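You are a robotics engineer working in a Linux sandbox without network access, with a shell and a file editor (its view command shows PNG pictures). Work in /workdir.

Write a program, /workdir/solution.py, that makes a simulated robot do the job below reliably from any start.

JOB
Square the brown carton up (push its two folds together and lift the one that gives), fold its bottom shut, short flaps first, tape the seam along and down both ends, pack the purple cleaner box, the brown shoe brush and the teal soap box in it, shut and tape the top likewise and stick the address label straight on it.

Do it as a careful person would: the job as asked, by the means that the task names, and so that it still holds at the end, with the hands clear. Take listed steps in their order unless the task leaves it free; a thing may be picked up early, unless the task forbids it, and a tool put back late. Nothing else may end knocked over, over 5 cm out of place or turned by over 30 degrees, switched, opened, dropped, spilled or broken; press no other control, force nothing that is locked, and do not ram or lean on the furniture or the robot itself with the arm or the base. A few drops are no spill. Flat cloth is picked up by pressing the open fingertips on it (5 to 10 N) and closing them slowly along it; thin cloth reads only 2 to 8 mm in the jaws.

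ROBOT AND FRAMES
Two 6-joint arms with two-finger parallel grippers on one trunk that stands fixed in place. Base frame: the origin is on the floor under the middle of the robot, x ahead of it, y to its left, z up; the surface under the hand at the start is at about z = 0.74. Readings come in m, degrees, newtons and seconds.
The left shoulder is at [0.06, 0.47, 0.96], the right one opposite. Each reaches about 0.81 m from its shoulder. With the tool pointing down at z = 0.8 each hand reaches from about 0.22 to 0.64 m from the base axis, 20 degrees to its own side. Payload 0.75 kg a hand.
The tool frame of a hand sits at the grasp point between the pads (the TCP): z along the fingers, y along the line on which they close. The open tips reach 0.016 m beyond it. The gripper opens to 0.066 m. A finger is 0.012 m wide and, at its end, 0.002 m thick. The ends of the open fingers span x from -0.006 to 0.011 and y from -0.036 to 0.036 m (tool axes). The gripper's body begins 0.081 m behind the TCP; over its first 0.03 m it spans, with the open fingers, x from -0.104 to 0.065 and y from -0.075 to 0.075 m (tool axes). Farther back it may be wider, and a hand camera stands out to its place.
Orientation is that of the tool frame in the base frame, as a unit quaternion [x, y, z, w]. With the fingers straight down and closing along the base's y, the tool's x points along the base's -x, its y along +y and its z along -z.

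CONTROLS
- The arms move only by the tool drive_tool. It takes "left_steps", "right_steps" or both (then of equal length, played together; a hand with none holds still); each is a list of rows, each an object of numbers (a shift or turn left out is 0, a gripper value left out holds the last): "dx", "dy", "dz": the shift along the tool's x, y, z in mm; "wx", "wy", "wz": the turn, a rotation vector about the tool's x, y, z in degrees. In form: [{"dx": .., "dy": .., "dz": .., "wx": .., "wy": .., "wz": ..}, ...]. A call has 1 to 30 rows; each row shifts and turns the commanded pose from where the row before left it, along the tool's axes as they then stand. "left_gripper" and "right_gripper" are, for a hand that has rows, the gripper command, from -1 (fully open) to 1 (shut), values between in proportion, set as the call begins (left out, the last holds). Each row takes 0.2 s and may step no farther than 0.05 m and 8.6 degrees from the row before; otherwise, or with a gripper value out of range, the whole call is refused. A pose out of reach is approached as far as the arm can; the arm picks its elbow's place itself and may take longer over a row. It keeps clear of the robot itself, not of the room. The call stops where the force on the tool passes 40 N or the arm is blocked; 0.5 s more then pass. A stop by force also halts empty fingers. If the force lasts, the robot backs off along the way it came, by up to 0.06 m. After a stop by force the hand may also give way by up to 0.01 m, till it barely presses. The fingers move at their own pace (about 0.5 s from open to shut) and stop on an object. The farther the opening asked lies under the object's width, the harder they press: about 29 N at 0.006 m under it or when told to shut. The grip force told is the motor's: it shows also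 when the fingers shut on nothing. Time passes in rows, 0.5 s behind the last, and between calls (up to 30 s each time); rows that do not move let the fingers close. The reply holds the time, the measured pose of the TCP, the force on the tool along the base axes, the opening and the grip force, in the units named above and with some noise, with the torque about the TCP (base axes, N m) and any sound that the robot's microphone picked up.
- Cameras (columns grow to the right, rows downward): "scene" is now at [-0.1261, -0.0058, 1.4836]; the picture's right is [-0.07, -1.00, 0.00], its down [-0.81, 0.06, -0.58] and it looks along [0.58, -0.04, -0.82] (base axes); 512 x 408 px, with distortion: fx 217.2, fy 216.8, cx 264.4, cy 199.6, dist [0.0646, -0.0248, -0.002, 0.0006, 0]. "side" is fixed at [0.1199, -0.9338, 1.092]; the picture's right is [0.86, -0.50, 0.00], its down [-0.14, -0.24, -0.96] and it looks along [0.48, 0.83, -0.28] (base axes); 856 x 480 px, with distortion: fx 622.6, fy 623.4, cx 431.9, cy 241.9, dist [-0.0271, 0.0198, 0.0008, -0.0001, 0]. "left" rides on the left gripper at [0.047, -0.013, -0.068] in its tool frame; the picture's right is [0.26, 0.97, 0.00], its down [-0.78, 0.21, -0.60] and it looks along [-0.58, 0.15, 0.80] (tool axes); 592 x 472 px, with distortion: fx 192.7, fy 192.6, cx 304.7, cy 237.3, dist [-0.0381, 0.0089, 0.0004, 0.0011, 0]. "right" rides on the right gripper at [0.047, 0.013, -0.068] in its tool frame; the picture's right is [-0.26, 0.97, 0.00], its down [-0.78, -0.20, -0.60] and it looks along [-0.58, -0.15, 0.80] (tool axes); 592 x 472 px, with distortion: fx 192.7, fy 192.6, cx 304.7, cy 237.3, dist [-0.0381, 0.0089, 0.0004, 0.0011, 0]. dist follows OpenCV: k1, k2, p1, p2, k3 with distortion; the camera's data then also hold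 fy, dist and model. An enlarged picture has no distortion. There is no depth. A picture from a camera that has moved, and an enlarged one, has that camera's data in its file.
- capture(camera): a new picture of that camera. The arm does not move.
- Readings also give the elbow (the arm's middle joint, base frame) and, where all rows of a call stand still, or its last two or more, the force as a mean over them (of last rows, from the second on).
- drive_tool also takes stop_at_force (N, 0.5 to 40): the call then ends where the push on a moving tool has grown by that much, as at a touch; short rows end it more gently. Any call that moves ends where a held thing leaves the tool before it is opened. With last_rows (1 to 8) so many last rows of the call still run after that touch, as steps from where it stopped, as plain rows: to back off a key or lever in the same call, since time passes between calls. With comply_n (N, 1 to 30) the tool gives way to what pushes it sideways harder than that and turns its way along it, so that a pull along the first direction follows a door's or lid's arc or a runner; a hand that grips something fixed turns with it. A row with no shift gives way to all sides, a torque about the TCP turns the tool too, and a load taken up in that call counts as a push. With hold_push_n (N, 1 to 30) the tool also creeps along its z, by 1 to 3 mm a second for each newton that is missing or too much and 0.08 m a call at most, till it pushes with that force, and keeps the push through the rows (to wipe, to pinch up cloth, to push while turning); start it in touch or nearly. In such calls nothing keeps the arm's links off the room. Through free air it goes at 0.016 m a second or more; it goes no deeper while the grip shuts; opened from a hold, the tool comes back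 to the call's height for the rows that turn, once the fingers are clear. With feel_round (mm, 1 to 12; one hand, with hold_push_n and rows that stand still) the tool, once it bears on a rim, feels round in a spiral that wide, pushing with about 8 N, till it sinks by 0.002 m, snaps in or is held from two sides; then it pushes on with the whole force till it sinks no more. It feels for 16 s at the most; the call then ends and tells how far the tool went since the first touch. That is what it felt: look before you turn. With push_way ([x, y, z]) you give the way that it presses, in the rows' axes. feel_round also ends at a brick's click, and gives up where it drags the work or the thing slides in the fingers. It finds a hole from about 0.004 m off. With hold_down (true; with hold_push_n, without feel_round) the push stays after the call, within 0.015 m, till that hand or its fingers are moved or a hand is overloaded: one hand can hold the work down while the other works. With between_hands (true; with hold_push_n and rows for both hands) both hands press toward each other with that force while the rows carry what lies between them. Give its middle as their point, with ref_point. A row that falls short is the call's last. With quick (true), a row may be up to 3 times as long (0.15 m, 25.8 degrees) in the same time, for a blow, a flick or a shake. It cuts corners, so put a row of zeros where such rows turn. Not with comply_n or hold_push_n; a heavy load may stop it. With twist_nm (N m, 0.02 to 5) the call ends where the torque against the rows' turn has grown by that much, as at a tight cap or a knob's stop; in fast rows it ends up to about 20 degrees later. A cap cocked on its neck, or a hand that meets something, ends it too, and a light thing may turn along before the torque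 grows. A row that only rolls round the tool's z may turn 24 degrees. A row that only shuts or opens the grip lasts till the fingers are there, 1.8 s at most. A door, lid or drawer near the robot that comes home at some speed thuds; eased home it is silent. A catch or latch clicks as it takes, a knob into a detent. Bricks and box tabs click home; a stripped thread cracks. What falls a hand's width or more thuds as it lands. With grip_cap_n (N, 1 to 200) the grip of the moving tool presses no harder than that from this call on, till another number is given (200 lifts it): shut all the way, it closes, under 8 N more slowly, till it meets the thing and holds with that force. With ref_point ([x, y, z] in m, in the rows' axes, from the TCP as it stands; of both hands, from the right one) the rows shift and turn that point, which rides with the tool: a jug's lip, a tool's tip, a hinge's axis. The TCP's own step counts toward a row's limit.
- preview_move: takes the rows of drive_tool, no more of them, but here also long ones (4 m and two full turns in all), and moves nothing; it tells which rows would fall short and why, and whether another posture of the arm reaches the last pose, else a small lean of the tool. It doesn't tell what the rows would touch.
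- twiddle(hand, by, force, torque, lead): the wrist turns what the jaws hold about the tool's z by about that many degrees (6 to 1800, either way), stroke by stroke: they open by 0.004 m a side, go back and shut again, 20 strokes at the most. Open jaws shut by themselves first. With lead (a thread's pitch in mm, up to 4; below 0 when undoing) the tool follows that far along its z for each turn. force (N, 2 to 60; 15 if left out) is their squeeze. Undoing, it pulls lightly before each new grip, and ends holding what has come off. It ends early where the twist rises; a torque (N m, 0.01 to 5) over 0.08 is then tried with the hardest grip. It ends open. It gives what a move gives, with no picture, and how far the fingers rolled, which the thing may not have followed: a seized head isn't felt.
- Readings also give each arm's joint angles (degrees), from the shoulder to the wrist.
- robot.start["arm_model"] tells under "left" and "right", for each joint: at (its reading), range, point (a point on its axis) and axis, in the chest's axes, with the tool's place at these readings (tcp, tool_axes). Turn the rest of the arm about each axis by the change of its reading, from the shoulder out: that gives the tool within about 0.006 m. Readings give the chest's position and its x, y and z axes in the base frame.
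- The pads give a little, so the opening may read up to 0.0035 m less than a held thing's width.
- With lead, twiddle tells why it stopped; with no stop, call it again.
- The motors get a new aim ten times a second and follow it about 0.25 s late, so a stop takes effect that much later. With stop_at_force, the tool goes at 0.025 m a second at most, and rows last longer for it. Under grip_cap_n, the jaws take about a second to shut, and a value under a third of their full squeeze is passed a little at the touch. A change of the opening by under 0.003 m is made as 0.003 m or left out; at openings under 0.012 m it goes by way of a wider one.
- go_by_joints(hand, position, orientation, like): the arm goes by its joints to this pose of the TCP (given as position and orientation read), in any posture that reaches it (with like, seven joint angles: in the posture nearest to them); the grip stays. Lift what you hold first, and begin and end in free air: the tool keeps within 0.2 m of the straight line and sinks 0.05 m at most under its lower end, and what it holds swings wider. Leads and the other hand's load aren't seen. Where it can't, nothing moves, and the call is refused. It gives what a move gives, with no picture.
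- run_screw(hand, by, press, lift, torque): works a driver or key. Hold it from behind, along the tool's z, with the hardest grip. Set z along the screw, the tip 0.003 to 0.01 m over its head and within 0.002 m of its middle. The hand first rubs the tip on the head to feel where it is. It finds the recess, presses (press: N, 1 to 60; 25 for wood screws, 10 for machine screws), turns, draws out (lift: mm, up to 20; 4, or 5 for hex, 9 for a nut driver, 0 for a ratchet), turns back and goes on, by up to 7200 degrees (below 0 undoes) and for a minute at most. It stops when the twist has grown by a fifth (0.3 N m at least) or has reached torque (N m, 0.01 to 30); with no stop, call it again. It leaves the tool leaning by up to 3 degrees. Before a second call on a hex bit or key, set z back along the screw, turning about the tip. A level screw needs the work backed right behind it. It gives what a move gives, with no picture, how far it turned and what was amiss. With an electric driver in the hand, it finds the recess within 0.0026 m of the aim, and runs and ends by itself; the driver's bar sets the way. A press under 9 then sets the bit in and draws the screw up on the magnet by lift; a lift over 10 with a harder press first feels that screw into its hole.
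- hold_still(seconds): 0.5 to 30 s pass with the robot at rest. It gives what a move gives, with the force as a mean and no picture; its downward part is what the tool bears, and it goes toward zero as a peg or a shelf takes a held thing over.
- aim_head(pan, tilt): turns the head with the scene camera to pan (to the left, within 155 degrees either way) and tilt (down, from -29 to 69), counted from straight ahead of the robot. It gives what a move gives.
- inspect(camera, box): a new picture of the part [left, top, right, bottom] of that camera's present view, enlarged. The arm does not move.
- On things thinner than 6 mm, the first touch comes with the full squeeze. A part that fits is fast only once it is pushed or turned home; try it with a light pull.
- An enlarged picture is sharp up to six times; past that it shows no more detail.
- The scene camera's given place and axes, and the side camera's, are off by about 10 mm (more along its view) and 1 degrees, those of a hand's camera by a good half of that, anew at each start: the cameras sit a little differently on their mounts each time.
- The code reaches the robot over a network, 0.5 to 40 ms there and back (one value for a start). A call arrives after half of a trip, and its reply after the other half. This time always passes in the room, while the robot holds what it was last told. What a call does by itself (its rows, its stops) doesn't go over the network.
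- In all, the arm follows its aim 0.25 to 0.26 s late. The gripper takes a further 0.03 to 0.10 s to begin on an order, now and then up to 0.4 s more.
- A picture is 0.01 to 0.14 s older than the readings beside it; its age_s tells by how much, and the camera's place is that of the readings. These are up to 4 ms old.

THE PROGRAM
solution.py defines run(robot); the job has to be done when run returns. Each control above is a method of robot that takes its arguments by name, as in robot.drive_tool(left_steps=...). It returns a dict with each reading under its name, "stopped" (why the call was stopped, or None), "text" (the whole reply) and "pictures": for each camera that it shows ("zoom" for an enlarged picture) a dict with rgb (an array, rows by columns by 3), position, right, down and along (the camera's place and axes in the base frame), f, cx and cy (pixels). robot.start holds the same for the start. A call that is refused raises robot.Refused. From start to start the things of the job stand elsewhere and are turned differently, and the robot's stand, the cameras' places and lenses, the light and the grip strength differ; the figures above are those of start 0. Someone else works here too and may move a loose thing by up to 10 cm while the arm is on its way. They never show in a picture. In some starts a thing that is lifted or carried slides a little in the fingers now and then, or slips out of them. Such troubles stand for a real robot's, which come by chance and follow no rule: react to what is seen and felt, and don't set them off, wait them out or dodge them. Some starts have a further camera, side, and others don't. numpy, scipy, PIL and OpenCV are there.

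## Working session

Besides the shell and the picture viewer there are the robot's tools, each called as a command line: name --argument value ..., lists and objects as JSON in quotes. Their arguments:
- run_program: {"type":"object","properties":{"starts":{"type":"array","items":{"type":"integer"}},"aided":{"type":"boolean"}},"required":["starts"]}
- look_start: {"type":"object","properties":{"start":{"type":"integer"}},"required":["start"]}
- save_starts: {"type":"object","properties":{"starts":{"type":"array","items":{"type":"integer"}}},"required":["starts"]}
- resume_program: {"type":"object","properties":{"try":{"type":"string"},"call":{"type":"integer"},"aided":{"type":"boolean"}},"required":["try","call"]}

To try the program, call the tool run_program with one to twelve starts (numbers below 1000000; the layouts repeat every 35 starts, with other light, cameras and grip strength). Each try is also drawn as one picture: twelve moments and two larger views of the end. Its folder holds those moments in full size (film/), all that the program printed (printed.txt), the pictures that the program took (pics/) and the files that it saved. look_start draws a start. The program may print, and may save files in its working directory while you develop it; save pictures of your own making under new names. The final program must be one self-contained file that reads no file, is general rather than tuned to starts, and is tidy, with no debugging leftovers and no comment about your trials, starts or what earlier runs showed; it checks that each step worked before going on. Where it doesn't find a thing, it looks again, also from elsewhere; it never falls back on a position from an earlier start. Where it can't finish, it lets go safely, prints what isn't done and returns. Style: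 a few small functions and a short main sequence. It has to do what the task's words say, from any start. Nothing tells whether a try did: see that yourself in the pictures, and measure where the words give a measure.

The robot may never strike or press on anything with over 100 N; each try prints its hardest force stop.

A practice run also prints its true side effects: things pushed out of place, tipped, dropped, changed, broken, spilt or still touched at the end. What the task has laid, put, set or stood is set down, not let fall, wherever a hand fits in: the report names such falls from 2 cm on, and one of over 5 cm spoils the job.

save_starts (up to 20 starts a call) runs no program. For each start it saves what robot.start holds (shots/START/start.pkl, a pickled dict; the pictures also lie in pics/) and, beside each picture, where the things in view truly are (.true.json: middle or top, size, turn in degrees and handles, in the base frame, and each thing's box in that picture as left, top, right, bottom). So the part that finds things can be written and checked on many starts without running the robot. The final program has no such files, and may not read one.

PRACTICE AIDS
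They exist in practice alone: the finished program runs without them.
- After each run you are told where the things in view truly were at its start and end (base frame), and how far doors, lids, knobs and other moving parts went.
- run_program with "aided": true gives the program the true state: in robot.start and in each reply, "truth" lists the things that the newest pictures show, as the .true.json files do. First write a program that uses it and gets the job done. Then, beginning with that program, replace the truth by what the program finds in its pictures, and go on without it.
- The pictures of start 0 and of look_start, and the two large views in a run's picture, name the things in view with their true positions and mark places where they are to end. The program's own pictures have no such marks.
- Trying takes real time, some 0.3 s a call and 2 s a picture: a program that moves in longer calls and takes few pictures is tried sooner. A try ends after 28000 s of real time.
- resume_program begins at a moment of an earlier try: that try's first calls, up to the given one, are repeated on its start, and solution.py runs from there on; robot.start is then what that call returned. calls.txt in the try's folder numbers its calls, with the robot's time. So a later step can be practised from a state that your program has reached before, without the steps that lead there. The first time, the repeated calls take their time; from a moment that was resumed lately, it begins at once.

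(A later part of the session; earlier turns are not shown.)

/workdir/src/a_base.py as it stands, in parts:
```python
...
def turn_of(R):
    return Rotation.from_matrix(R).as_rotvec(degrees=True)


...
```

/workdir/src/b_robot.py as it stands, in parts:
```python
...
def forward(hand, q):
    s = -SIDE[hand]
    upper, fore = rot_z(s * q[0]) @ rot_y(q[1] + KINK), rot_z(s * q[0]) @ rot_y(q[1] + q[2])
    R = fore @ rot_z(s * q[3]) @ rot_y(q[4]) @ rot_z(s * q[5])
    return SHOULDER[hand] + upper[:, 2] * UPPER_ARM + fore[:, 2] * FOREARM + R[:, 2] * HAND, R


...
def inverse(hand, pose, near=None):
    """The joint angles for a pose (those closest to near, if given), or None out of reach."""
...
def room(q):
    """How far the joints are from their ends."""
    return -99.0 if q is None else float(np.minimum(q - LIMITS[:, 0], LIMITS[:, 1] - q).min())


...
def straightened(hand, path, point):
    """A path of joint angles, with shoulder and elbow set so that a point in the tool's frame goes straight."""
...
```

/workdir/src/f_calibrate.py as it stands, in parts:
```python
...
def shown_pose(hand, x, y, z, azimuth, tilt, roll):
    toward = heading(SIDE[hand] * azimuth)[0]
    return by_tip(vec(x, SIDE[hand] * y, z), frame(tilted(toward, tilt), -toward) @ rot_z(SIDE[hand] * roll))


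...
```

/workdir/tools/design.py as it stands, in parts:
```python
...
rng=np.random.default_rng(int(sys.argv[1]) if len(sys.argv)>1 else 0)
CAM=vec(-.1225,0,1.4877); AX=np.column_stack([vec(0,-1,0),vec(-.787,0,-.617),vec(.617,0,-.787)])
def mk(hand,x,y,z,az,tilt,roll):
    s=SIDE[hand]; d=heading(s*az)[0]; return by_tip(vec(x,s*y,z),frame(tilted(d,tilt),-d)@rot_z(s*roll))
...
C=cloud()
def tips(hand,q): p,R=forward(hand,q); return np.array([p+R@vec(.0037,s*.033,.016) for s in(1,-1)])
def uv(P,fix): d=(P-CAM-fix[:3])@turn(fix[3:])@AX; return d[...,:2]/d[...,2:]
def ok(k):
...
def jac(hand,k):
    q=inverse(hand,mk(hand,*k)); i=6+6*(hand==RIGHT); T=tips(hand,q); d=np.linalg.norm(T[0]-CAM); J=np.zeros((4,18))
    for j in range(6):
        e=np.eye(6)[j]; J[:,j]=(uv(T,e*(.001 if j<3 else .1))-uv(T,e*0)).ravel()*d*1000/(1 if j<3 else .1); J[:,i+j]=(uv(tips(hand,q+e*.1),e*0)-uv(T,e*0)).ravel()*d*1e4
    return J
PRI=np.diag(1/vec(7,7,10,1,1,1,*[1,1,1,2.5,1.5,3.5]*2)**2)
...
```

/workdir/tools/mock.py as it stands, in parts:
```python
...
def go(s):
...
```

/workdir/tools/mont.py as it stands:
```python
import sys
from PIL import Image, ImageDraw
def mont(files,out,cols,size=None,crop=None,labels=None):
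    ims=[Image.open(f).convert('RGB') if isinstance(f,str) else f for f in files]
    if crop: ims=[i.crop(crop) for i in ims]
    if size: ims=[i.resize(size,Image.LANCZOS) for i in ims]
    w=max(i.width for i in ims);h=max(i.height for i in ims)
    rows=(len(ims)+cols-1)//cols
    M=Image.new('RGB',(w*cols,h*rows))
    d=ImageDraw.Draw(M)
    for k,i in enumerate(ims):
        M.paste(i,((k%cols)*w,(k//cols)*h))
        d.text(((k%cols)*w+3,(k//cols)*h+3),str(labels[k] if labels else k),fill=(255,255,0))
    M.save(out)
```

```bash
cd /workdir; cat src/j_fold.py src/k_tape.py src/l_label.py src/m_main.py
```

```text
# ------------------------------------------------------------------ folding, turning and opening the flaps

SHORT, LONG = {LEFT: "near", RIGHT: "far"}, {LEFT: "left", RIGHT: "right"}


def cradle(box, flap, angle, radius, off, tilt):
    """The upper of two open fingers on a flap; the lower one is outside the wall."""
    point, inward = box.on_flap(flap, angle, radius, off)
    x = np.cross(UP, inward)
    return by_tip(point - (inward * cos(tilt) + UP * sin(tilt)) * OPEN / 2, frame(tilted(inward, tilt), -x * np.sign(x[0])))


def outward(box, waypoint, by, flaps=LONG):
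    """A waypoint with each hand shifted away from its flap's side of the carton."""
    return {hand: shifted(pose, -box.on_flap(flaps[hand], 0, 0, 0)[1] * by) for hand, pose in waypoint.items()}


def creasing(box, angle):
    radius, off, tilt = (np.interp(angle, (0, 60, 90, 120, 152), values) for values in (
        (.052, .045, .042, .045, .054), (.005, .005, .001, -.003, -.014), (40, 37, 35, 31, 27)))
    return both(lambda hand: cradle(box, SHORT[hand], angle, radius, off, tilt))


def crease_bottom(job):
    """Folds both short flaps far into the carton at once, so that they stay shut and it does not tip."""
    rig = job.rig
    rig.move(outward(job.carton, rig.goals(), .05, SHORT), jaws=dict.fromkeys(SIDE, OPEN))
    box = job.approach(job.carton, lambda b: raised(outward(b, creasing(b, -15), .025, SHORT), .06))
    rig.move(creasing(box, -15), settle=True)
    rig.move(*(creasing(box, angle) for angle in np.linspace(0, 152, 9)), step=.015)
    jammed = max(map(rig.lag, SIDE)) > .03
    rig.wait(9)
    out = creasing(box, 90)
    rig.move(creasing(box, 130), creasing(box, 100), raised(out, .03), raised(outward(box, out, .04, SHORT), .14),
             step=.03)
    job.find_carton(replace(box, near=95, far=95))
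    if jammed:
        raise Failed("the short flaps did not fold in")


def on_long_flaps(box):
    """Both hands pinching the upright long flaps from above."""
    u = heading(box.yaw)[0]
    return {LEFT: by_tip(box.at(-.05, .077, box.middle + .096), frame(tilted(u, 32), -u)),
            RIGHT: by_tip(box.at(.05, -.077, box.middle + .096), frame(-UP, u))}


def turn_to_work(job):
    """Carries the carton to the work spot and turns its seam to where the gun can follow it."""
    rig, spot = job.rig, work_spot(job)
    if job.find_carton().is_at(spot, .015, 7):
        return
    box = job.approach(job.carton, lambda b: raised(on_long_flaps(b), .06), jaws=dict.fromkeys(SIDE, .04), settle=True)
    rig.move(on_long_flaps(box), step=.02, settle=True)
    rig.take(SIDE, .001, .008)
    job.put_back = lambda: rig.move(raised(rig.goals(), -.015), step=.006)
    rig.move(*(raised(on_long_flaps(box.toward(spot, part)), .018) for part in np.linspace(0, 1, 8)), step=.025,
             settle=True)
    rig.move(raised(on_long_flaps(spot), .001), step=.006)
    job.put_back = None
    rig.grip(dict.fromkeys(SIDE, .04))
    rig.move(raised(on_long_flaps(spot), .06), step=.025)
    if not job.find_carton(box.toward(spot, 1)).is_at(spot, .025, 10):
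        raise Failed("the carton is not at the work spot")


def folding(box, angle, hands=SIDE, radius=None):
    """The hands on the long flaps; at 90 and beyond they hold them shut."""
    radius = radius or np.interp(angle, (20, 70), (.058, .04))
    off = np.interp(angle, (90, 100), (.005, -.012))
    return {hand: cradle(box, LONG[hand], min(angle, 90), radius, off, np.interp(angle, (0, 70), (45, 38)))
            for hand in hands}


def hold_shut(job, box):
    """Presses both long flaps shut; then the right hand leaves and the left one stays."""
    rig = job.rig
    rig.move(folding(box, 75), folding(box, 90), folding(box, 100), step=.01)
    if max(map(rig.lag, SIDE)) > .026:
        raise Failed("the long flaps do not shut")
    rig.wait(5)
    rig.move(folding(box, 70, [RIGHT]), folding(box, 30, [RIGHT], .09), backed(folding(box, 30, [RIGHT], .09), .06))
    job.find_carton(replace(box, near=90, far=90, left=90, right=50))


def shut_bottom(job):
    rig = job.rig
    rig.move(outward(job.carton, rig.goals(), .05), jaws=dict.fromkeys(SIDE, OPEN))
    box = job.approach(job.carton, lambda b: folding(b, -30, radius=.15))
    rig.move(folding(box, -18), settle=True)
    rig.move(*(folding(box, angle) for angle in (5, 20, 40, 60)), step=.013)
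    hold_shut(job, box)


def spit(box, height, angle, half):
    """Both open hands end-on against the long walls, with the carton turned over by this angle."""
    w = heading(box.yaw)[1]
    up, x = turn(-w * angle) @ UP, turn(-w * (angle - 15)) @ UP
    middle, lean = box.at(z=TABLE + height) - up * .016, 11 * x[2]
    return both(lambda hand: by_tip(middle + SIDE[hand] * w * half, frame(-SIDE[hand] * w * cos(lean) - x * sin(lean), x)))


def turn_over(job):
    """Squeezes the carton between the hands and rolls it onto its taped bottom."""
    rig, spot, height = job.rig, work_spot(job), job.carton.middle - TABLE
    box = job.approach(job.carton, lambda b: spit(b, height + .1, 0, .115), jaws=dict.fromkeys(SIDE, OPEN))
    rig.move(spit(box, height, 0, .1), settle=True)
    rig.move(spit(box, height, 0, .066), step=.006)
    angles = np.linspace(0, 180, 13)
    heights = np.interp(angles, (0, 25, 110, 145, 180), (.145, .195, .195, .16, .09))
    rig.move(*(spit(box.toward(spot, min(1, angle / 70)), height, angle, .066) for angle, height in zip(angles, heights)),
             step=.02)
    rig.move(spit(spot, .07, 180, .066), step=.015)
    rig.move(spit(spot, .054, 180, .066), step=.004)
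    rig.move(spit(spot, .054, 180, .1), spit(spot, .2, 180, .13), step=.025)
    job.find_carton(replace(spot, legs=False))


def spreading(box, angle):
    def pose(hand):
        point, inward = box.on_flap(LONG[hand], angle, .05, np.interp(angle, (-50, 0), (-.006, -.036)))
        return by_tip(point - SIDE[hand] * heading(box.yaw)[0] * .02, frame(tilted(inward, 20), inward))

    return both(pose)


def open_top(job):
    """Bends both long top flaps outward, to let the hand in."""
    rig = job.rig
    box = job.approach(job.carton, lambda b: raised(spreading(b, 0), .07), jaws=dict.fromkeys(SIDE, 0))
    rig.move(spreading(box, 0), settle=True)
    rig.move(*(spreading(box, angle) for angle in np.linspace(0, -95, 8)), step=.018)
    rig.wait(3)
    rig.move(spreading(box, -60), raised(spreading(box, -50), .12))
    rig.swing({RIGHT: (vec(.3, box.y - .3, 1.0), DOWN)})
    box = job.find_carton(replace(box, left=-45, right=-45))
    if max(box.left, box.right) > -25:
        raise Failed("the long flaps did not stay open")


def on_short_flaps(box, angle):
    """The shut fingers on the short top flaps, each hand leaning to its own side."""
    w, off = heading(box.yaw)[1], np.interp(angle, (60, 115), (.005, -.002))

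    def pose(hand, tilt, off):
        point, inward = box.on_flap(SHORT[hand], angle, .052, off)
        x = SIDE[hand] * w
        return leaning(hand, by_tip(point, frame(tilted(inward, tilt) * cos(20) - x * sin(20), x)))

    return {LEFT: pose(LEFT, np.interp(angle, (0, 90), (35, 28)), off),
            RIGHT: pose(RIGHT, 0, off + np.interp(angle, (0, 60), (.008, 0)))}


def crease_top(job):
    rig = job.rig
    box = job.approach(job.carton, lambda b: raised(outward(b, on_short_flaps(b, -15), .02, SHORT), .06),
                       jaws=dict.fromkeys(SIDE, 0))
    rig.move(on_short_flaps(box, -15), settle=True)
    rig.move(*(on_short_flaps(box, angle) for angle in np.linspace(0, 115, 7)), step=.015)
    rig.wait(6)
    rig.move(on_short_flaps(box, 90), raised(on_short_flaps(box, 80), .06), step=.03)
    box = job.find_carton(replace(box, near=68, far=68))
    if min(box.near, box.far) < 35:
        raise Failed("the short flaps did not fold in")


def wedge(box):
    """The open right hand holding both short top flaps down: one with its far tip, one with its near finger."""
    u = heading(box.yaw)[0]
    R = turn(u * 12) @ frame(tilted(u, 28), -heading(box.yaw)[1])
    return {RIGHT: by_tip(box.at(.055, -.025, box.middle + .044) - R[:, 1] * np.sign(R[:, 1] @ u) * OPEN / 2, R)}


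def shut_top(job):
    """Folds the left long flap over the short ones while they are held down, then the right one."""
    rig, box = job.rig, job.find_carton()
    rig.swing(folding(box, -55, [LEFT], .17), jaws={LEFT: OPEN})
    box = job.approach(box, lambda b: raised(wedge(b), .07), jaws={RIGHT: OPEN})
    rig.move(folding(box, -72, [LEFT], .11) | raised(wedge(box), .04), settle=True)
    rig.move(raised(wedge(box), -.006), step=.008)
    rig.move(*(folding(box, angle, [LEFT]) for angle in (-60, -40, -20, 0, 20, 40, 55)), step=.016)
    rig.move(*(outward(box, backed(wedge(box), back), out) for back, out in ((.06, .01), (.13, .05))), step=.025)
    rig.swing(folding(box, -45, [RIGHT], .17))
    rig.move(folding(box, -72, [RIGHT], .11))
    rig.move(*(folding(box, angle, [RIGHT]) for angle in (-60, -40, -20, 0, 20, 40, 55)), step=.02)
    hold_shut(job, box)


# ------------------------------------------------------------------ taping

def on_handle(gun):
    return {RIGHT: (gun.place(GUN_GRIP + UP * GUN_HEIGHT), rot_z(gun.yaw) @ rot_x(180))}


def gun_at(roller, axes, held):
    """The right hand's pose that puts the roller there and turns the gun to these axes."""
    R = axes @ held[1].T
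    return {RIGHT: (roller - R @ held[0], R)}


def see_gun(job):
    return held_gun(job.eyes.from_hand(RIGHT), job.rig.pose(RIGHT))


def take_gun(job):
    rig = job.rig
    gun = job.gun = job.approach(job.gun, lambda g: raised(on_handle(g), .15), jaws={RIGHT: .055})
    rig.move(raised(on_handle(gun), .04), settle=True)
    rig.move(on_handle(gun), step=.015, settle=True)
    rig.take([RIGHT], .016, .03)
    job.put_back = lambda: lay_gun_down(job)
    nose = heading(gun.yaw)[0]                # the gun sags about its nose as the handle rises
    rig.move(*(raised(on_handle(gun), .19 * (UP * sin(a) + nose * (1 - cos(a)))) for a in (15, 30, 45)),
             raised(on_handle(gun), UP * .22 + nose * .05), step=.025)


def lay_gun_down(job):
    rig, roller, axes = job.rig, job.gun.place(ROLLER + UP * GUN_HEIGHT), rot_z(job.gun.yaw)
    job.put_back = None
    rig.swing(raised(gun_at(roller, axes, see_gun(job)), .16))
    place = gun_at(roller, axes, see_gun(job))
    rig.move(raised(place, .03), settle=True)
    rig.move(raised(place, -.004), step=.005)
    rig.grip({RIGHT: .055})
    rig.move(backed(place, .05), raised(backed(place, .08), .12), step=.03)


class Strip:
    """Leads the roller over a shut carton, from its far end toward the robot."""

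    def __init__(self, job):
        self.job, self.rig, self.held = job, job.rig, see_gun(job)

    def pose(self, along, height, lean, across=0.0):
        box = self.job.carton
        u, w = heading(box.yaw)
        nose = tilted(u, lean)
        return gun_at(box.at(along, across, box.top + height), np.column_stack([nose, np.cross(-w, nose), -w]), self.held)

    def roll(self, *places, step=.007, settle=False):
        """Returns whether tape was heard to come off the roll."""
        self.rig.heard.clear()
        self.rig.move(*(self.pose(*place) for place in places), step=step, settle=settle)
        return "rip" in self.rig.heard

    def swing(self, *place):
        self.rig.swing(self.pose(*place), self.held[0])
        self.held = see_gun(self.job)

    def tack(self):
        """Shuts the right flap with the roller and holds both flaps with a short piece, torn off upward."""
        self.rig.swing(self.pose(.045, .13, 0, -.02))
        self.held = see_gun(self.job)
        self.roll((.045, .07, 0, -.018), step=.03, settle=True)
        stuck = self.roll((.045, -.01, 0, -.013), (-.005, -.01, 0), step=.008)
        self.roll((0, .15, 0), step=.025)
        self.held = see_gun(self.job)
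        return stuck

    def far_end(self):
        self.roll((.16, .07, -8), (.152, -.035, -8), step=.035, settle=True)
        stuck = self.roll((.093, -.035, -8), (.093, -.008, -8))
        self.roll((.116, .002, -6), (.116, .026, -3), (.098, .026, 0))
        return stuck

    def seam(self):
        self.roll((.098, -.008, 0), (-.1, -.008, 0), step=.008)

    def near_end(self):
        self.roll((-.1, .012, 0))
        self.swing(-.105, .032, 68)
        self.roll((-.14, .02, 68), (-.14, -.008, 68), step=.01)
        self.roll((-.098, -.006, 70))
        self.roll((-.15, -.006, 70), step=.012)

    def tear_off(self):
        self.swing(-.2, .06, 30)
        self.roll((-.2, .14, 20), step=.025)


def bare_places(job):
    """Which of the seam and the near end show no tape."""
    box = job.carton
    view = job.eyes.look(box.at(z=box.top), .2)
    places = {"seam": [box.at(along, 0, box.top) for along in np.linspace(-.095, .095, 12)],
              "near end": [box.at(-.114, across, box.top - .02) for across in (-.006, 0, .006)]}
    seen = {name: np.array(points)[view.sample(view.light, np.array(points)) > .22] for name, points in places.items()}
    return [name for name, points in seen.items() if (view.sample(view.hue[..., 0], points) < .27).sum() > 1]


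def tape(job):
    """Tapes the seam and both ends of the carton, which the left hand holds."""
    rig = job.rig
    take_gun(job)
    job.find_carton()
    strip = Strip(job)
    if not (strip.tack() or strip.tack()):
        raise Failed("the tape does not take")
    far_end = False
    for _ in range(3):
        job.find_carton(replace(job.carton, right=90))
        far_end |= strip.far_end()
        strip.seam()
        strip.near_end()
        strip.tear_off()
        rig.swing(strip.pose(0, .15, 0, -.16))
        strip.held = see_gun(job)
        job.find_carton()
        bare = bare_places(job) + ["far end"] * (not far_end)
        if not bare:
            break
    rig.move(backed({LEFT: rig.goal(LEFT)}, .03), raised(backed({LEFT: rig.goal(LEFT)}, .09), .04))
    lay_gun_down(job)
    if bare:
        raise Failed("no tape on the " + " and the ".join(bare))


# ------------------------------------------------------------------ the label

PINCHED = .037                              # from the label's middle to the fingertips


def label_pinch(label, dip=24, z=None):
    """The left fingers above and below the label's near edge, coming from the left and dipping with the label."""
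    along, across = heading(label.yaw)
    R = turn(across * dip) @ frame(heading(label.yaw - 38)[0], heading(label.yaw - 128)[0])
    return by_tip(label.at(-PINCHED, 0, z or TABLE + label.size[2]), R)


def take_label(job):
    rig = job.rig
    label = job.label = job.approach(job.label, lambda l: raised(backed({LEFT: label_pinch(l)}, .06), .09),
                                     jaws={LEFT: .024})
    pinch, back = {LEFT: label_pinch(label)}, -heading(label.yaw)[0]
    rig.move(backed(pinch, .035), settle=True)
    rig.move(pinch, step=.008, settle=True)
    rig.grip({LEFT: 0})
    rig.move(raised(pinch, back * .03 + UP * .012), raised(pinch, back * .07 + UP * .07), step=.01)
    rig.move(raised(pinch, back * .08 + UP * .14))


def laying(spot, height):
    """The hand on the arc by which the label, free end first, comes down on its place."""
    forward_by = .011 + .06 - math.sqrt(.06 ** 2 - min(height, .048) ** 2)
    pose = label_pinch(spot, 45, TABLE + spot.size[2] + .011 + height)
    return {LEFT: shifted(pose, heading(spot.yaw)[0] * forward_by)}


def dabbing(spot, along, height):
    u, w = heading(spot.yaw)
    return {RIGHT: leaning(RIGHT, by_tip(spot.at(along, 0, TABLE + spot.size[2] + height), frame(tilted(w, 22), -u)))}


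def label_spot(box):
    return Label(*box.at(0, -.04)[:2], box.yaw, (.09, .06, box.top - TABLE))


def stick_label(job):
    """Lays the label on the top, beside the seam and along it, and presses it down."""
    rig = job.rig
    take_label(job)
    box = job.approach(job.carton, lambda b: laying(label_spot(b), .11) | backed(dabbing(label_spot(b), .04, 0), .14),
                       jaws={RIGHT: 0})
    spot = label_spot(box)
    rig.move(laying(spot, .065), settle=True)
    rig.move(*(laying(spot, height) for height in (.048, .04, .03, .02, .01, 0)), step=.006)
    rig.move(dabbing(spot, .03, .015), settle=True)
    rig.move(dabbing(spot, .03, -.012), step=.005)
    rig.grip({LEFT: .012})
    rig.move(backed(laying(spot, 0), .04), step=.008)
    rig.move(raised(backed(laying(spot, 0), .1), heading(box.yaw)[1] * .15 + UP * .05))
    for along in (0, -.03):
        rig.move(dabbing(spot, along + .03, .012), dabbing(spot, along, .012), step=.02)
        rig.move(dabbing(spot, along, -.012), step=.006)
    rig.move(dabbing(spot, -.03, .02), backed(dabbing(spot, -.03, .05), .16))
    box, label = job.find_carton(), job.eyes.find(spot)
    if not label.is_at(label_spot(box), .04, 8):
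        raise Failed("the label is not straight on the top")


# ------------------------------------------------------------------ the job

def let_go(job):
    """Sets down what the hands hold, and takes them out of the way."""
    rig = job.rig
    put_back, job.put_back = job.put_back, None
    moves = [put_back] if put_back else []
    moves += [lambda: rig.grip({hand: min(rig.width(hand) + .015, OPEN) for hand in SIDE}),
              lambda: rig.move(backed(rig.goals(), .04), step=.02),
              lambda: rig.move({hand: leaning(hand, (vec(*p[:2], max(p[2], 1.03)), R)) for hand, (p, R) in rig.goals().items()}),
              lambda: rig.jump(LEFT, READY[LEFT]), lambda: rig.jump(RIGHT, READY[RIGHT])]
    for move in moves:
        try:
            move()
        except (Failed, job.robot.Refused) as trouble:
            print(f"While letting go: {trouble}")


def attempt(job, step, *arguments):
    """Does a step, with a few more tries if it fails."""
    for _ in range(4):
        try:
            return step(job, *arguments)
        except (Failed, job.robot.Refused) as trouble:
            print(f"{step.__name__}: {trouble}")
            let_go(job)
    raise GaveUp


def seal_bottom(job):
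    shut_bottom(job)
    tape(job)


def seal_top(job):
    shut_top(job)
    tape(job)


STEPS = [("look the table over", survey), ("clear the work place", clear_table),
         ("square the carton up", square_up), ("stand it on its top flaps", stand_up),
         ("fold the short bottom flaps", crease_bottom), ("turn it to the gun", turn_to_work),
         ("shut and tape the bottom", seal_bottom), ("turn it over", turn_over), ("open the top", open_top),
         *((f"pack the {name}", pack, name) for name in PACKING),
         ("fold the short top flaps", crease_top), ("shut and tape the top", seal_top),
         ("stick the label on", stick_label)]


def run(robot):
    job = Job(robot)
    for number, (_, step, *arguments) in enumerate(STEPS):
        try:
            attempt(job, step, *arguments)
        except GaveUp:
            print("Not done: " + "; ".join(name for name, *_ in STEPS[number:]))
            return
    job.rig.swing(READY)
```

```bash
cd /workdir; cat tools/mock.py tools/dev.py tools/v.py tools/design.py
```

```text
from dev import *
import dev,inspect,collections
L=pickle.load(open('layouts.pkl','rb'))
def layout(s):
    o={k:(getattr(dev,v[0])(**v[1]) if isinstance(v,tuple) else v) for k,v in L[s].items()}
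    if o['label'].x-.045-o['edge']<.235 or s in(5,7): o['edge']-=.05
    if s==5: o['gun']=Gun(.424,-.369,-7)
    if o['y0']<0 or s==21: o['y0']=min(.3,max(.1,o['gun'].y+.68))
    return o
def surf(solids):
    out=[]
    for c in solids:
        o,a,b,d=c[0],c[4]-c[0],c[2]-c[0],c[1]-c[0]
        g=cuboid(*[np.linspace(0,1,2+int(np.linalg.norm(e)/.012)) for e in(a,b,d)]); out.append(o+g@np.array([a,b,d]))
    return np.vstack(out)
def handpts(w): return np.vstack([cuboid((-.004,.009),(-w/2-.002,w/2+.002),(.016,)),cuboid((-.024,.028),(-w/2-.025,w/2+.025),(-.039,)),cuboid((-.03,0,.03),np.linspace(-.075,.075,5),(-.081,-.11)),cuboid((-.11,-.07,.062),(-.025,.025),(-.072,-.145)),cuboid((-.025,.025),(-.025,.025),(-.17,-.2,-.23))])
GUNP=np.vstack([np.vstack(np.linspace(HANDLE[:4],HANDLE[4:],8)),ROLL[::2],NOSE[::4],cuboid((.128,),(-.023,),(-.025,.025))])
class MRig(Rig):
    def __init__(s,o):
        s.o=o; s.heard=[]; s.t=0; s.w={LEFT:OPEN,RIGHT:OPEN}; s.log=[]; s.gun=None
        s.arms={h:Arm(h,{f'{h}_joint angles':np.insert(inverse(h,REST[h]),2,0)}) for h in SIDE}
    def joints(s,h): return s.arms[h].joints
    def width(s,h): return s.w[h]
    def wait(s,t): s.t+=t
    def grip(s,w):
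        s.t+=1.1; s.w.update(w)
        if RIGHT in w and w[RIGHT]>0: s.gun=None
    def take(s,hands,a,b):
        s.grip({h:(a+b)/2+.004*(b>.02) for h in hands})
        if a==.016: s.gun=gun_in_tool(SAG,0,.004,0,.006)
    def jump(s,h,p): s.arms[h].joints=inverse(h,p); s.t+=3
    def follow(s,paths,jaws,settle):
        s.w.update(jaws or {}); n=max(map(len,paths.values())); s.t+=.2*n+.5+.7*settle; s.heard.append('rip'); job=s.job
        fr=[f for f in inspect.stack(0)[1:9]]; kind=fr[0].function; where=[f'{f.function}:{f.lineno}' for f in fr[1:] if f.function not in('approach','roll','swing','attempt','<module>','att')][:1]
        o=s.o; P={}
        if job.carton: P['carton']=surf(job.carton.solids())
        P['feeder']=o['label'].with_feeder(); P['leaflet']=cuboid((0,),np.arange(-.45,.05,.02)+o['y0']-.2,np.arange(0,.27,.02)); P['leaflet']=P['leaflet']+vec(o['edge']+.44,0,TABLE)+np.outer(P['leaflet'][:,2],(.3,0,0))
        if s.gun is None and job.gun: P['gun']=job.gun.points()
        if job.clutter is not None: P['clutter']=job.clutter
        if job.goods: P['goods']=np.vstack([g.points() for g in job.goods.values()])
        m=collections.defaultdict(lambda:9)
        for i in range(1,n):
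            pose={h:forward(h,paths[h][i] if h in paths else s.arms[h].joints) for h in SIDE}; hp={h:handpts(s.w[h])@pose[h][1].T+pose[h][0] for h in SIDE}
            if s.gun: G=(GUNP@s.gun[1].T+s.gun[0])@pose[RIGHT][1].T+pose[RIGHT][0]
            for h in paths:
                for k,p in P.items(): m[k+h[0]]=min(m[k+h[0]],hand_clearance(pose[h],s.w[h],p))
                on=hp[h][hp[h][:,0]>o['edge']]
                if len(on): m['table'+h[0]]=min(m['table'+h[0]],on[:,2].min()-TABLE)
                x,_,z=pose[h][0]-pose[h][1][:,2]*.12; m['platform'+h[0]]=min(m['platform'+h[0]],math.hypot(max(x-.17,0),max(z-.83,0))-.075)
                m['limit'+h[0]]=min(m['limit'+h[0]],room(paths[h][i])/1000+.001)
                m['step'+h[0]]=min(m['step'+h[0]],.03-np.abs(paths[h][i]-paths[h][i-1]).max()/1000)
                if h==RIGHT and s.gun:
                    for k,p in P.items(): m[k+'G']=min(m[k+'G'],np.sqrt(((G[:,None]-p[None,::2])**2).sum(2).min())-.007)
            m['hands']=min(m['hands'],min(hand_clearance(pose[LEFT],s.w[LEFT],hp[RIGHT]),hand_clearance(pose[RIGHT],s.w[RIGHT],hp[LEFT]))-.012)
            if s.gun: m['gunleft']=min(m['gunleft'],hand_clearance(pose[LEFT],s.w[LEFT],G))
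        for h,p in paths.items(): s.arms[h].joints=p[-1]
        s.log.append((where[0],kind,n,dict(m),{h:p[-1] for h,p in paths.items()},s.t))
class MEyes:
    def find(s,g,reach=.3): return g
class MRobot:
    class Refused(Exception): pass
SAG=30
dev.see_gun=lambda job:(job.rig.gun[0]+job.rig.gun[1]@ROLLER,job.rig.gun[1])
dev.bare_places=lambda job:[]
def att(job,step,*a): return step(job,*a)
dev.attempt=att
def go(s):
    o=layout(s); job=Job.__new__(Job); job.robot=MRobot; job.rig=MRig(o); job.rig.job=job; job.eyes=MEyes(); job.put_back=None
    job.carton=job.gun=job.clutter=None; job.goods={}
    for p in SHOWN: job.rig.swing({h:shown_pose(h,*p) for h in SIDE})
    job.rig.swing(REST)
    job.edge=o['edge']; job.label=o['label']; job.gun=o['gun']; job.carton=o['card']; job.goods={g.name:o[g.name] for g in(CLEANER,BRUSH,SOAP)}
    job.clutter=np.vstack([cuboid(np.arange(.07,.33,.01)+job.edge,np.arange(.1,.36,.01)+o['y0'],(TABLE+.04,)),cuboid(np.arange(.2,.42,.01)+job.edge,np.arange(.55,.75,.01)+o['y0'],(TABLE+.04,))])
    job.err=None; job.times=[]; job.parked=None
    for name,step,*a in STEPS[1:]:
        try: step(job,*a)
        except Failed as e:
            import traceback; job.err=f"{name}: {e} @ "+' '.join(f'{f.name}:{f.lineno}' for f in traceback.extract_tb(e.__traceback__)[1:-1]); break
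        job.times.append(round(job.rig.t))
        if step is clear_table: job.parked={k[:4]:(round(g.x,2),round(g.y,2),g.yaw) for k,g in job.goods.items()}
    return job
if __name__=='__main__':
    S=eval(sys.argv[1]) if len(sys.argv)>1 else range(35); flags=collections.defaultdict(list)
    if len(sys.argv)>3: SAG=float(sys.argv[3])
    for s in S:
        job=go(s); print(s,job.edge,'sq %.2f work %.2f'%(squaring_spot(job).y,work_spot(job).y),job.err or job.times[-1],'drawn' if any('draw_out' in l[0] for l in job.rig.log) else '')
        for where,kind,n,m,q,t in job.rig.log:
            if len(sys.argv)>2 and sys.argv[2] in where: print('   ',where,kind,n,*[np.round(x).astype(int) for x in q.values()],{k:round(v*1000) for k,v in m.items() if v<.012})
            for k,v in m.items():
                if v<.004 and not(k.startswith('carton') and kind=='move'): flags[where,kind,k].append((s,round(v*1000)))
    if len(S)==1: print(job.times,job.parked)
    for k,v in flags.items(): print(*k,len(v),sorted(v,key=lambda x:x[1])[:3])
"""loads the parts of the program into one namespace"""
import glob,sys,pickle,json,numpy as np,cv2
np.set_printoptions(precision=3,suppress=True,linewidth=200)
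sys.path.insert(0,'/workdir/tools')
for _f in sorted(glob.glob('/workdir/src/[a-y]_*.py')): exec(compile(open(_f).read(),_f,'exec'))
from mont import mont
from PIL import Image
PAL=np.array([(90,130,200),(235,235,235),(20,20,20),(190,160,110),(255,140,0),(255,0,0),(160,0,200),(0,200,160),(110,50,20)],np.uint8)
def loadpic(path):
    c=json.load(open(path[:-4]+'.json')); c['rgb']=cv2.imread(path)[:,:,::-1].copy(); return c
def draw(view,*sets,kinds=False,k=1):
    im=cv2.resize(PAL[view.kind] if kinds else view.rgb,None,fx=k,fy=k,interpolation=cv2.INTER_NEAREST if kinds else cv2.INTER_CUBIC)
    for solids,col in zip(sets,((0,255,0),(255,255,0),(0,255,255))):
        for c in solids:
            px=np.round((np.clip(view.project(c),-4000,4000)*k+(k-1)/2)*16).astype(np.int32); cv2.polylines(im,[cv2.convexHull(px)],True,col,1,cv2.LINE_AA,4)
    return im
def show(ims,cols=3,labels=None,out='/workdir/view/m1.png'): mont([Image.fromarray(i) for i in ims],out,cols,labels=labels)
"""v.py RUN [kind] [idx list] [cols] [scale] -> view/m1.png"""
import sys,glob; sys.path.insert(0,'/workdir/tools')
from mont import mont
from PIL import Image
run=sorted(glob.glob("/workdir/runs/*"))[-1] if sys.argv[1]=="last" else sorted(glob.glob(f"/workdir/runs/{int(sys.argv[1]):03d}_*"))[0] if sys.argv[1].isdigit() else sys.argv[1]
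kind=sys.argv[2] if len(sys.argv)>2 else 'zoom'
f=sorted(glob.glob(f'{run}/film/*.png')) if kind=='film' else sorted(glob.glob(f'{run}/pics/*{kind}.png')) if not kind.startswith('/') else sorted(glob.glob(f'{run}{kind}'))
idx=eval(sys.argv[3]) if len(sys.argv)>3 and sys.argv[3]!='-' else range(len(f))
f=[f[i] for i in idx if -len(f)<=i<len(f)]
cols=int(sys.argv[4]) if len(sys.argv)>4 else 3
sc=float(sys.argv[5]) if len(sys.argv)>5 else .7
ims=[Image.open(x).convert('RGB') for x in f]; ims=[i.resize((int(i.width*sc),int(i.height*sc)),Image.LANCZOS) for i in ims]
mont(ims,'/workdir/view/m1.png',cols,labels=[x.split('/')[-1][:-4] for x in f]); print(len(f),run)
"""chooses calibration poses"""
from dev import *
rng=np.random.default_rng(int(sys.argv[1]) if len(sys.argv)>1 else 0)
CAM=vec(-.1225,0,1.4877); AX=np.column_stack([vec(0,-1,0),vec(-.787,0,-.617),vec(.617,0,-.787)])
def mk(hand,x,y,z,az,tilt,roll):
    s=SIDE[hand]; d=heading(s*az)[0]; return by_tip(vec(x,s*y,z),frame(tilted(d,tilt),-d)@rot_z(s*roll))
def cloud(w=OPEN):
    P=[cuboid((-.03,.03),np.linspace(-.075,.075,7),(-.081,-.11)),cuboid(np.linspace(-.11,.062,8),(-.025,.025),(-.09,-.14)),cuboid((-.03,.03),(-.03,.03),(-.17,-.2,-.23))]
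    for s in(1,-1): P+=[cuboid((-.025,.025),(s*w/2,s*(w/2+.025)),(-.039,-.06)),cuboid((-.013,.013),(s*w/2,s*(w/2+.013)),(-.014,))]
    return np.vstack(P)
C=cloud()
def tips(hand,q): p,R=forward(hand,q); return np.array([p+R@vec(.0037,s*.033,.016) for s in(1,-1)])
def uv(P,fix): d=(P-CAM-fix[:3])@turn(fix[3:])@AX; return d[...,:2]/d[...,2:]
def ok(k):
    pose=mk(LEFT,*k); q=inverse(LEFT,pose)
    if room(q)<12 or q[4]<20 or q[2]<35: return False
    P=C@pose[1].T+pose[0]; T=tips(LEFT,q)
    if P[:,2].min()<.86 or T[:,2].min()<.86 or P[:,1].min()<.03 or T[:,1].min()<.03 or P[:,0].max()>.6: return False
    if ((P[:,0]<.24)&(P[:,2]<.92)).any(): return False
    v=unit(pose[0]-CAM)
    if abs(v@pose[1][:,2])>.62 or abs(v@pose[1][:,1])>.66: return False
    g=CAM+(T-CAM)*((.8-CAM[2])/(T[:,2:]-CAM[2]))
    if g[:,0].max()>.47 and g[:,1].min()<.3 or g[:,0].max()>.62 or g[:,1].max()>.3 and g[:,0].max()>.47: return False
    g=CAM+(T-CAM)*((.74-CAM[2])/(T[:,2:]-CAM[2]))
    return g[:,0].min()>.35 and g[:,1].max()<.3
def jac(hand,k):
    q=inverse(hand,mk(hand,*k)); i=6+6*(hand==RIGHT); T=tips(hand,q); d=np.linalg.norm(T[0]-CAM); J=np.zeros((4,18))
    for j in range(6):
        e=np.eye(6)[j]; J[:,j]=(uv(T,e*(.001 if j<3 else .1))-uv(T,e*0)).ravel()*d*1000/(1 if j<3 else .1); J[:,i+j]=(uv(tips(hand,q+e*.1),e*0)-uv(T,e*0)).ravel()*d*1e4
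    return J
PRI=np.diag(1/vec(7,7,10,1,1,1,*[1,1,1,2.5,1.5,3.5]*2)**2)
# what matters: image-plane error and orientation error at task poses
TASK=[(x,y,z,az,t,r) for x,y,z in((.33,.05,.8),(.4,.05,.92),(.45,.2,.76),(.3,.0,.9),(.52,.1,.82)) for az,t,r in((-90,40,90),(-100,80,150),(0,36,180),(-60,10,20),(-110,38,-90),(-35,60,90),(170,35,0))]
TASK=[k for k in TASK if room(inverse(LEFT,mk(LEFT,*k)))>0]
JT=np.vstack([jac(h,k) for k in TASK for h in SIDE]); W=JT.T@JT/len(JT)
def rj(hand,k):
    q=inverse(hand,mk(hand,*k)); J=np.zeros((4,18)); i=6+6*(hand==RIGHT); p,R=forward(hand,q)
    for j in range(6): p2,R2=forward(hand,q+np.eye(6)[j]*.1); J[:3,i+j]=turn_of(R2@R.T)*10; J[3,i+j]=(p2-p)[2]*1e4
    return J
JR=np.array([rj(h,k) for k in TASK for h in SIDE]); WR=np.einsum('nij,nik->jk',JR[:,:3],JR[:,:3])/len(JR)/3; WZ=JR[:,3].T@JR[:,3]/len(JR)
cand=[]
while len(cand)<500:
    k=(round(rng.uniform(.24,.42),2),round(rng.uniform(.05,.25),2),round(rng.uniform(.86,1.05),2),int(rng.integers(-18,18))*10,int(rng.integers(0,19))*5,int(rng.integers(-12,12))*15)
    if ok(k): cand.append(k)
I=[sum(jac(h,k).T@jac(h,k) for h in SIDE)/1.2**2 for k in cand]
def cost(S): Cv=np.linalg.inv(PRI+sum(I[i] for i in S)); return np.trace(Cv@W)+np.trace(Cv@WR)*1.5+.1*np.trace(Cv@WZ)
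Q=[inverse(LEFT,mk(LEFT,*k)) for k in cand]
for n in (6,9,12):
    S=list(rng.choice(len(cand),n))
    for it in range(2):
        for j in range(n): S[j]=min((i for i in range(len(cand)) if i not in S[:j]+S[j+1:]),key=lambda i:cost(S[:j]+[i]+S[j+1:]))
    Cv=np.linalg.inv(PRI+sum(I[i] for i in S)); print(n,'img mm',np.sqrt(np.trace(Cv@W)),'rot',np.sqrt(np.trace(Cv@WR)),'z',np.sqrt(np.trace(Cv@WZ)),np.sqrt(np.diag(Cv))[:12])
    if n==9:
        q0=inverse(LEFT,REST[LEFT]); L=lambda P:sum(np.abs(a-b).max() for a,b in zip([q0]+[Q[i] for i in P],[Q[i] for i in P]+[q0]))
        D={(i,j):np.abs((q0 if i<0 else Q[i])-(q0 if j<0 else Q[j])).max() for i in S+[-1] for j in S+[-1]}
        P=min(itertools.permutations(S),key=lambda P:sum(D[a,b] for a,b in zip((-1,)+P,P+(-1,)))); print(L(list(P))/35,'s')
        for i in P: print('   ',cand[i],np.round(Q[i]))
```

```bash
cd /workdir; grep -n "pkl\|RESUME" lib1.py | head; ls runs | tail -5; ls runs/069*/ | head -30; sed -n 1,12p runs/069_start14/calls.txt; cd tools; python - <<'E'
from mock import *
Q=[inverse(LEFT,shown_pose(LEFT,*p)) for p in SHOWN]
for p,q in zip(SHOWN,Q): print(p,np.round(q))
print(np.round(inverse(LEFT,REST[LEFT])))
E
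```

```text
19:            for f in sorted(glob.glob('/workdir/runs/*/rig.pkl'))[::-1]:
33:        s.hist.append((s.r['time_s'],s.r['left_position'],s.r['right_position'],pickle.dumps((s.cmd,s.goal,s.qg,s.way,s.bias,s.mem)))); pickle.dump(s.hist,open('rig.pkl','wb'))
068_start5
069_start14
069_start20
069_start29
069_start34
runs/069_start14/:
calls.txt
data.pkl
film
film.png
pics
printed.txt
rig.pkl
solution.py

runs/069_start20/:
calls.txt
data.pkl
film
film.png
pics
printed.txt
rig.pkl
solution.py

runs/069_start29/:
calls.txt
data.pkl
film
film.png
pics
printed.txt
rig.pkl
solution.py

1 2.6 s go_by_joints
2 4.0 s go_by_joints
3 5.3 s aim_head
4 5.3 s capture
5 5.3 s inspect
6 5.3 s inspect
7 5.3 s inspect
8 10.1 s drive_tool
9 10.1 s inspect
10 15.0 s drive_tool
11 15.0 s inspect
12 19.0 s drive_tool
(0.24, 0.13, 1.05, -140, 15, -135) [53.  4. 86. 15. 90. 48.]
(0.28, 0.09, 0.9, -140, 25, -135) [48. 21. 94. 27. 69. 32.]
(0.4, 0.21, 0.9, -140, 15, -150) [30. 22. 90. 15. 74. 35.]
(0.4, 0.15, 0.9, -180, 25, -15) [  37.   40.   60.   15.  100. -128.]
(0.35, 0.21, 0.92, -140, 80, 0) [  15.   40.   90.   59.  109. -138.]
(0.34, 0.09, 0.92, -80, 55, 75) [ 40.   8. 125.  91.  32. 169.]
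(0.24, 0.17, 1.0, -100, 90, 120) [ 22.   4. 145. 101.  84.  92.]
(0.29, 0.08, 0.96, -40, 90, 135) [  76.   16.  140. -142.   70.   44.]
(0.24, 0.12, 1.04, -40, 75, -180) [  85.  -17.  142. -105.   45.  -55.]
[ -8. -26. 117.  -0.  89.  -8.]
```

```bash
cd /workdir/tools; sed -i 's/label_pinch(spot, 45,/label_pinch(spot, 55,/' ../src/l_label.py; cat > design2.py <<'E'
"""chooses calibration poses using the task's own postures"""
from mock import *
src=open('design.py').read()
exec(src[src.index('rng='):src.index('# what matters')])
job=go(5); T=[]
for where,kind,n,m,q,t in job.rig.log[10:]:
    for h,k in q.items():
        if kind=='move' and forward(h,k)[0][2]<.95: T.append((h,k))
T=[T[i] for i in rng.choice(len(T),90,replace=False)]
def jq(hand,q):
    i=6+6*(hand==RIGHT); Tp=tips(hand,q); d=np.linalg.norm(Tp[0]-CAM); J=np.zeros((4,18))
    for j in range(6):
        e=np.eye(6)[j]; J[:,j]=(uv(Tp,e*(.001 if j<3 else .1))-uv(Tp,e*0)).ravel()*d*1000/(1 if j<3 else .1); J[:,i+j]=(uv(tips(hand,q+e*.1),e*0)-uv(Tp,e*0)).ravel()*d*1e4
    return J
def rq(hand,q):
    J=np.zeros((4,18)); i=6+6*(hand==RIGHT); p,R=forward(hand,q)
    for j in range(6): p2,R2=forward(hand,q+np.eye(6)[j]*.1); J[:3,i+j]=turn_of(R2@R.T)*10; J[3,i+j]=(p2-p)[2]*1e4
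    return J
JT=np.vstack([jq(*k) for k in T]); W=JT.T@JT/len(JT)
JR=np.array([rq(*k) for k in T]); WR=np.einsum('nij,nik->jk',JR[:,:3],JR[:,:3])/len(JR)/3; WZ=JR[:,3].T@JR[:,3]/len(JR)
def rep(name,Is):
    Cv=np.linalg.inv(PRI+sum(Is)); print(name,'img mm %.2f rot %.2f z %.2f'%(np.sqrt(np.trace(Cv@W)),np.sqrt(np.trace(Cv@WR)),np.sqrt(np.trace(Cv@WZ))),np.sqrt(np.diag(Cv))[:12])
info=lambda k:sum(jac(h,k).T@jac(h,k) for h in SIDE)/1.2**2
rep('none',[0]); rep('old',[info(k) for k in SHOWN])
cand=[]
while len(cand)<700:
    k=(round(rng.uniform(.24,.42),2),round(rng.uniform(.07,.25),2),round(rng.uniform(.86,1.05),2),int(rng.integers(-18,18))*10,int(rng.integers(0,19))*5,int(rng.integers(-12,12))*15)
    if ok(k) and abs(inverse(LEFT,mk(LEFT,*k))[5])<150 and abs(inverse(LEFT,mk(LEFT,*k))[3])<125: cand.append(k)
I=[info(k) for k in cand]; Q=np.array([inverse(LEFT,mk(LEFT,*k)) for k in cand]); q0=inverse(LEFT,REST[LEFT])
def length(S): P=np.vstack([q0,Q[S],q0]); return np.abs(np.diff(P,axis=0)).max(1).sum()/35
def cost(S): Cv=np.linalg.inv(PRI+sum(I[i] for i in S)); return np.trace(Cv@W)+np.trace(Cv@WR)*1.5+.3*np.trace(Cv@WZ)+length(S)*.012
def clear(S):
    P=np.vstack([q0,Q[S],q0]); m=1
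    for a,b in zip(P,P[1:]):
        for q in straightened(LEFT,np.linspace(a,b,12),np.zeros(3)):
            p,R=forward(LEFT,q); X=C@R.T+p; x,_,z=p-R[:,2]*.12
            m=min(m,X[:,1].min()-.025,X[:,2].min()-.85,math.hypot(max(x-.17,0),max(z-.83,0))-.085,room(q)/100)
    return m
for trial in range(4):
    n=9; S=list(rng.choice(len(cand),n))
    for it in range(3):
        for j in range(n): S[j]=min((i for i in range(len(cand)) if i not in S[:j]+S[j+1:]),key=lambda i:cost(S[:j]+[i]+S[j+1:]))
        for _ in range(3):
            for a,b in itertools.combinations(range(n+1),2):
                S2=S[:a]+S[a:b][::-1]+S[b:]
                if length(S2)<length(S): S=S2
    rep('new %.0f s clear %.3f'%(length(S),clear(S)),[I[i] for i in S]); print([cand[i] for i in S]); print(np.round(Q[S]).astype(int).tolist())
E
time python design2.py 0
```

```text
none img mm 21.04 rot 2.81 z 9.93 [ 7.   7.  10.   1.   1.   1.   1.   1.   1.   2.5  1.5  3.5]
old img mm 1.12 rot 0.43 z 1.94 [1.862 2.21  2.266 0.17  0.188 0.17  0.179 0.25  0.199 0.129 0.132 0.695]
new 18 s clear -0.021 img mm 1.04 rot 0.42 z 1.84 [1.867 2.164 1.836 0.155 0.176 0.155 0.163 0.251 0.211 0.128 0.168 0.666]
[(0.27, 0.2, 0.9, -120, 90, -45), (0.36, 0.08, 0.88, -100, 55, 0), (0.28, 0.07, 0.9, -100, 30, 75), (0.24, 0.15, 1.04, -180, 15, -45), (0.25, 0.17, 1.0, -10, 90, 150), (0.39, 0.21, 0.87, 140, 30, 150), (0.4, 0.15, 0.87, -180, 20, -165), (0.26, 0.09, 1.03, -150, 20, -150), (0.3, 0.22, 0.9, -70, 40, -105)]
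[[14, 33, 124, 75, 96, -116], [33, 24, 109, 75, 51, -120], [51, 12, 109, 33, 43, -145], [54, 7, 83, 12, 99, -80], [94, 8, 139, -95, 87, 6], [38, 42, 66, -1, 103, 28], [38, 40, 66, 12, 90, 21], [52, 15, 76, 20, 92, 52], [31, -10, 142, 60, 28, 17]]
new 19 s clear -0.045 img mm 1.07 rot 0.40 z 1.84 [1.832 2.226 1.882 0.163 0.183 0.161 0.173 0.252 0.218 0.134 0.18  0.619]
[(0.24, 0.15, 1.04, -180, 15, -45), (0.27, 0.2, 0.9, -120, 90, -45), (0.28, 0.07, 0.9, -100, 30, 75), (0.36, 0.08, 0.88, -100, 55, 0), (0.24, 0.14, 1.03, -100, 90, -45), (0.3, 0.22, 0.9, -70, 40, -105), (0.27, 0.1, 0.88, -110, 25, -90), (0.39, 0.21, 0.87, 140, 30, 150), (0.24, 0.08, 1.03, -10, 90, 45)]
[[54, 7, 83, 12, 99, -80], [14, 33, 124, 75, 96, -116], [51, 12, 109, 33, 43, -145], [33, 24, 109, 75, 51, -120], [28, -1, 141, 104, 79, -101], [31, -10, 142, 60, 28, 17], [49, 13, 110, 30, 48, 11], [38, 42, 66, -1, 103, 28], [96, 15, 118, -93, 87, 99]]
new 17 s clear -0.021 img mm 1.06 rot 0.42 z 1.86 [1.885 2.21  1.854 0.156 0.177 0.163 0.167 0.253 0.203 0.136 0.164 0.667]
[(0.27, 0.2, 0.9, -120, 90, -45), (0.24, 0.15, 1.04, -180, 15, -45), (0.25, 0.17, 1.0, -10, 90, 150), (0.39, 0.21, 0.87, 140, 30, 150), (0.4, 0.15, 0.87, -180, 20, -165), (0.26, 0.09, 1.03, -150, 20, -150), (0.27, 0.1, 0.88, -110, 25, -90), (0.35, 0.08, 0.89, -80, 40, -120), (0.3, 0.22, 0.9, -70, 40, -105)]
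[[14, 33, 124, 75, 96, -116], [54, 7, 83, 12, 99, -80], [94, 8, 139, -95, 87, 6], [38, 42, 66, -1, 103, 28], [38, 40, 66, 12, 90, 21], [52, 15, 76, 20, 92, 52], [49, 13, 110, 30, 48, 11], [43, 14, 114, 53, 29, 41], [31, -10, 142, 60, 28, 17]]
new 20 s clear -0.045 img mm 1.08 rot 0.40 z 1.84 [1.76  2.209 2.112 0.16  0.178 0.161 0.161 0.249 0.187 0.118 0.156 0.628]
[(0.25, 0.17, 1.0, -10, 90, 150), (0.24, 0.08, 1.03, -10, 90, 45), (0.39, 0.21, 0.87, 140, 30, 150), (0.4, 0.15, 0.87, -180, 20, -165), (0.26, 0.09, 1.03, -150, 20, -150), (0.27, 0.1, 0.88, -110, 25, -90), (0.32, 0.09, 0.91, -80, 55, 0), (0.27, 0.2, 0.9, -120, 90, -45), (0.24, 0.16, 1.01, -140, 80, -30)]
[[94, 8, 139, -95, 87, 6], [96, 15, 118, -93, 87, 99], [38, 42, 66, -1, 103, 28], [38, 40, 66, 12, 90, 21], [52, 15, 76, 20, 92, 52], [49, 13, 110, 30, 48, 11], [42, 8, 128, 96, 30, -121], [14, 33, 124, 75, 96, -116], [27, 17, 110, 68, 102, -101]]
real	0m10.980s
user	0m11.106s
sys	0m0.024s
```

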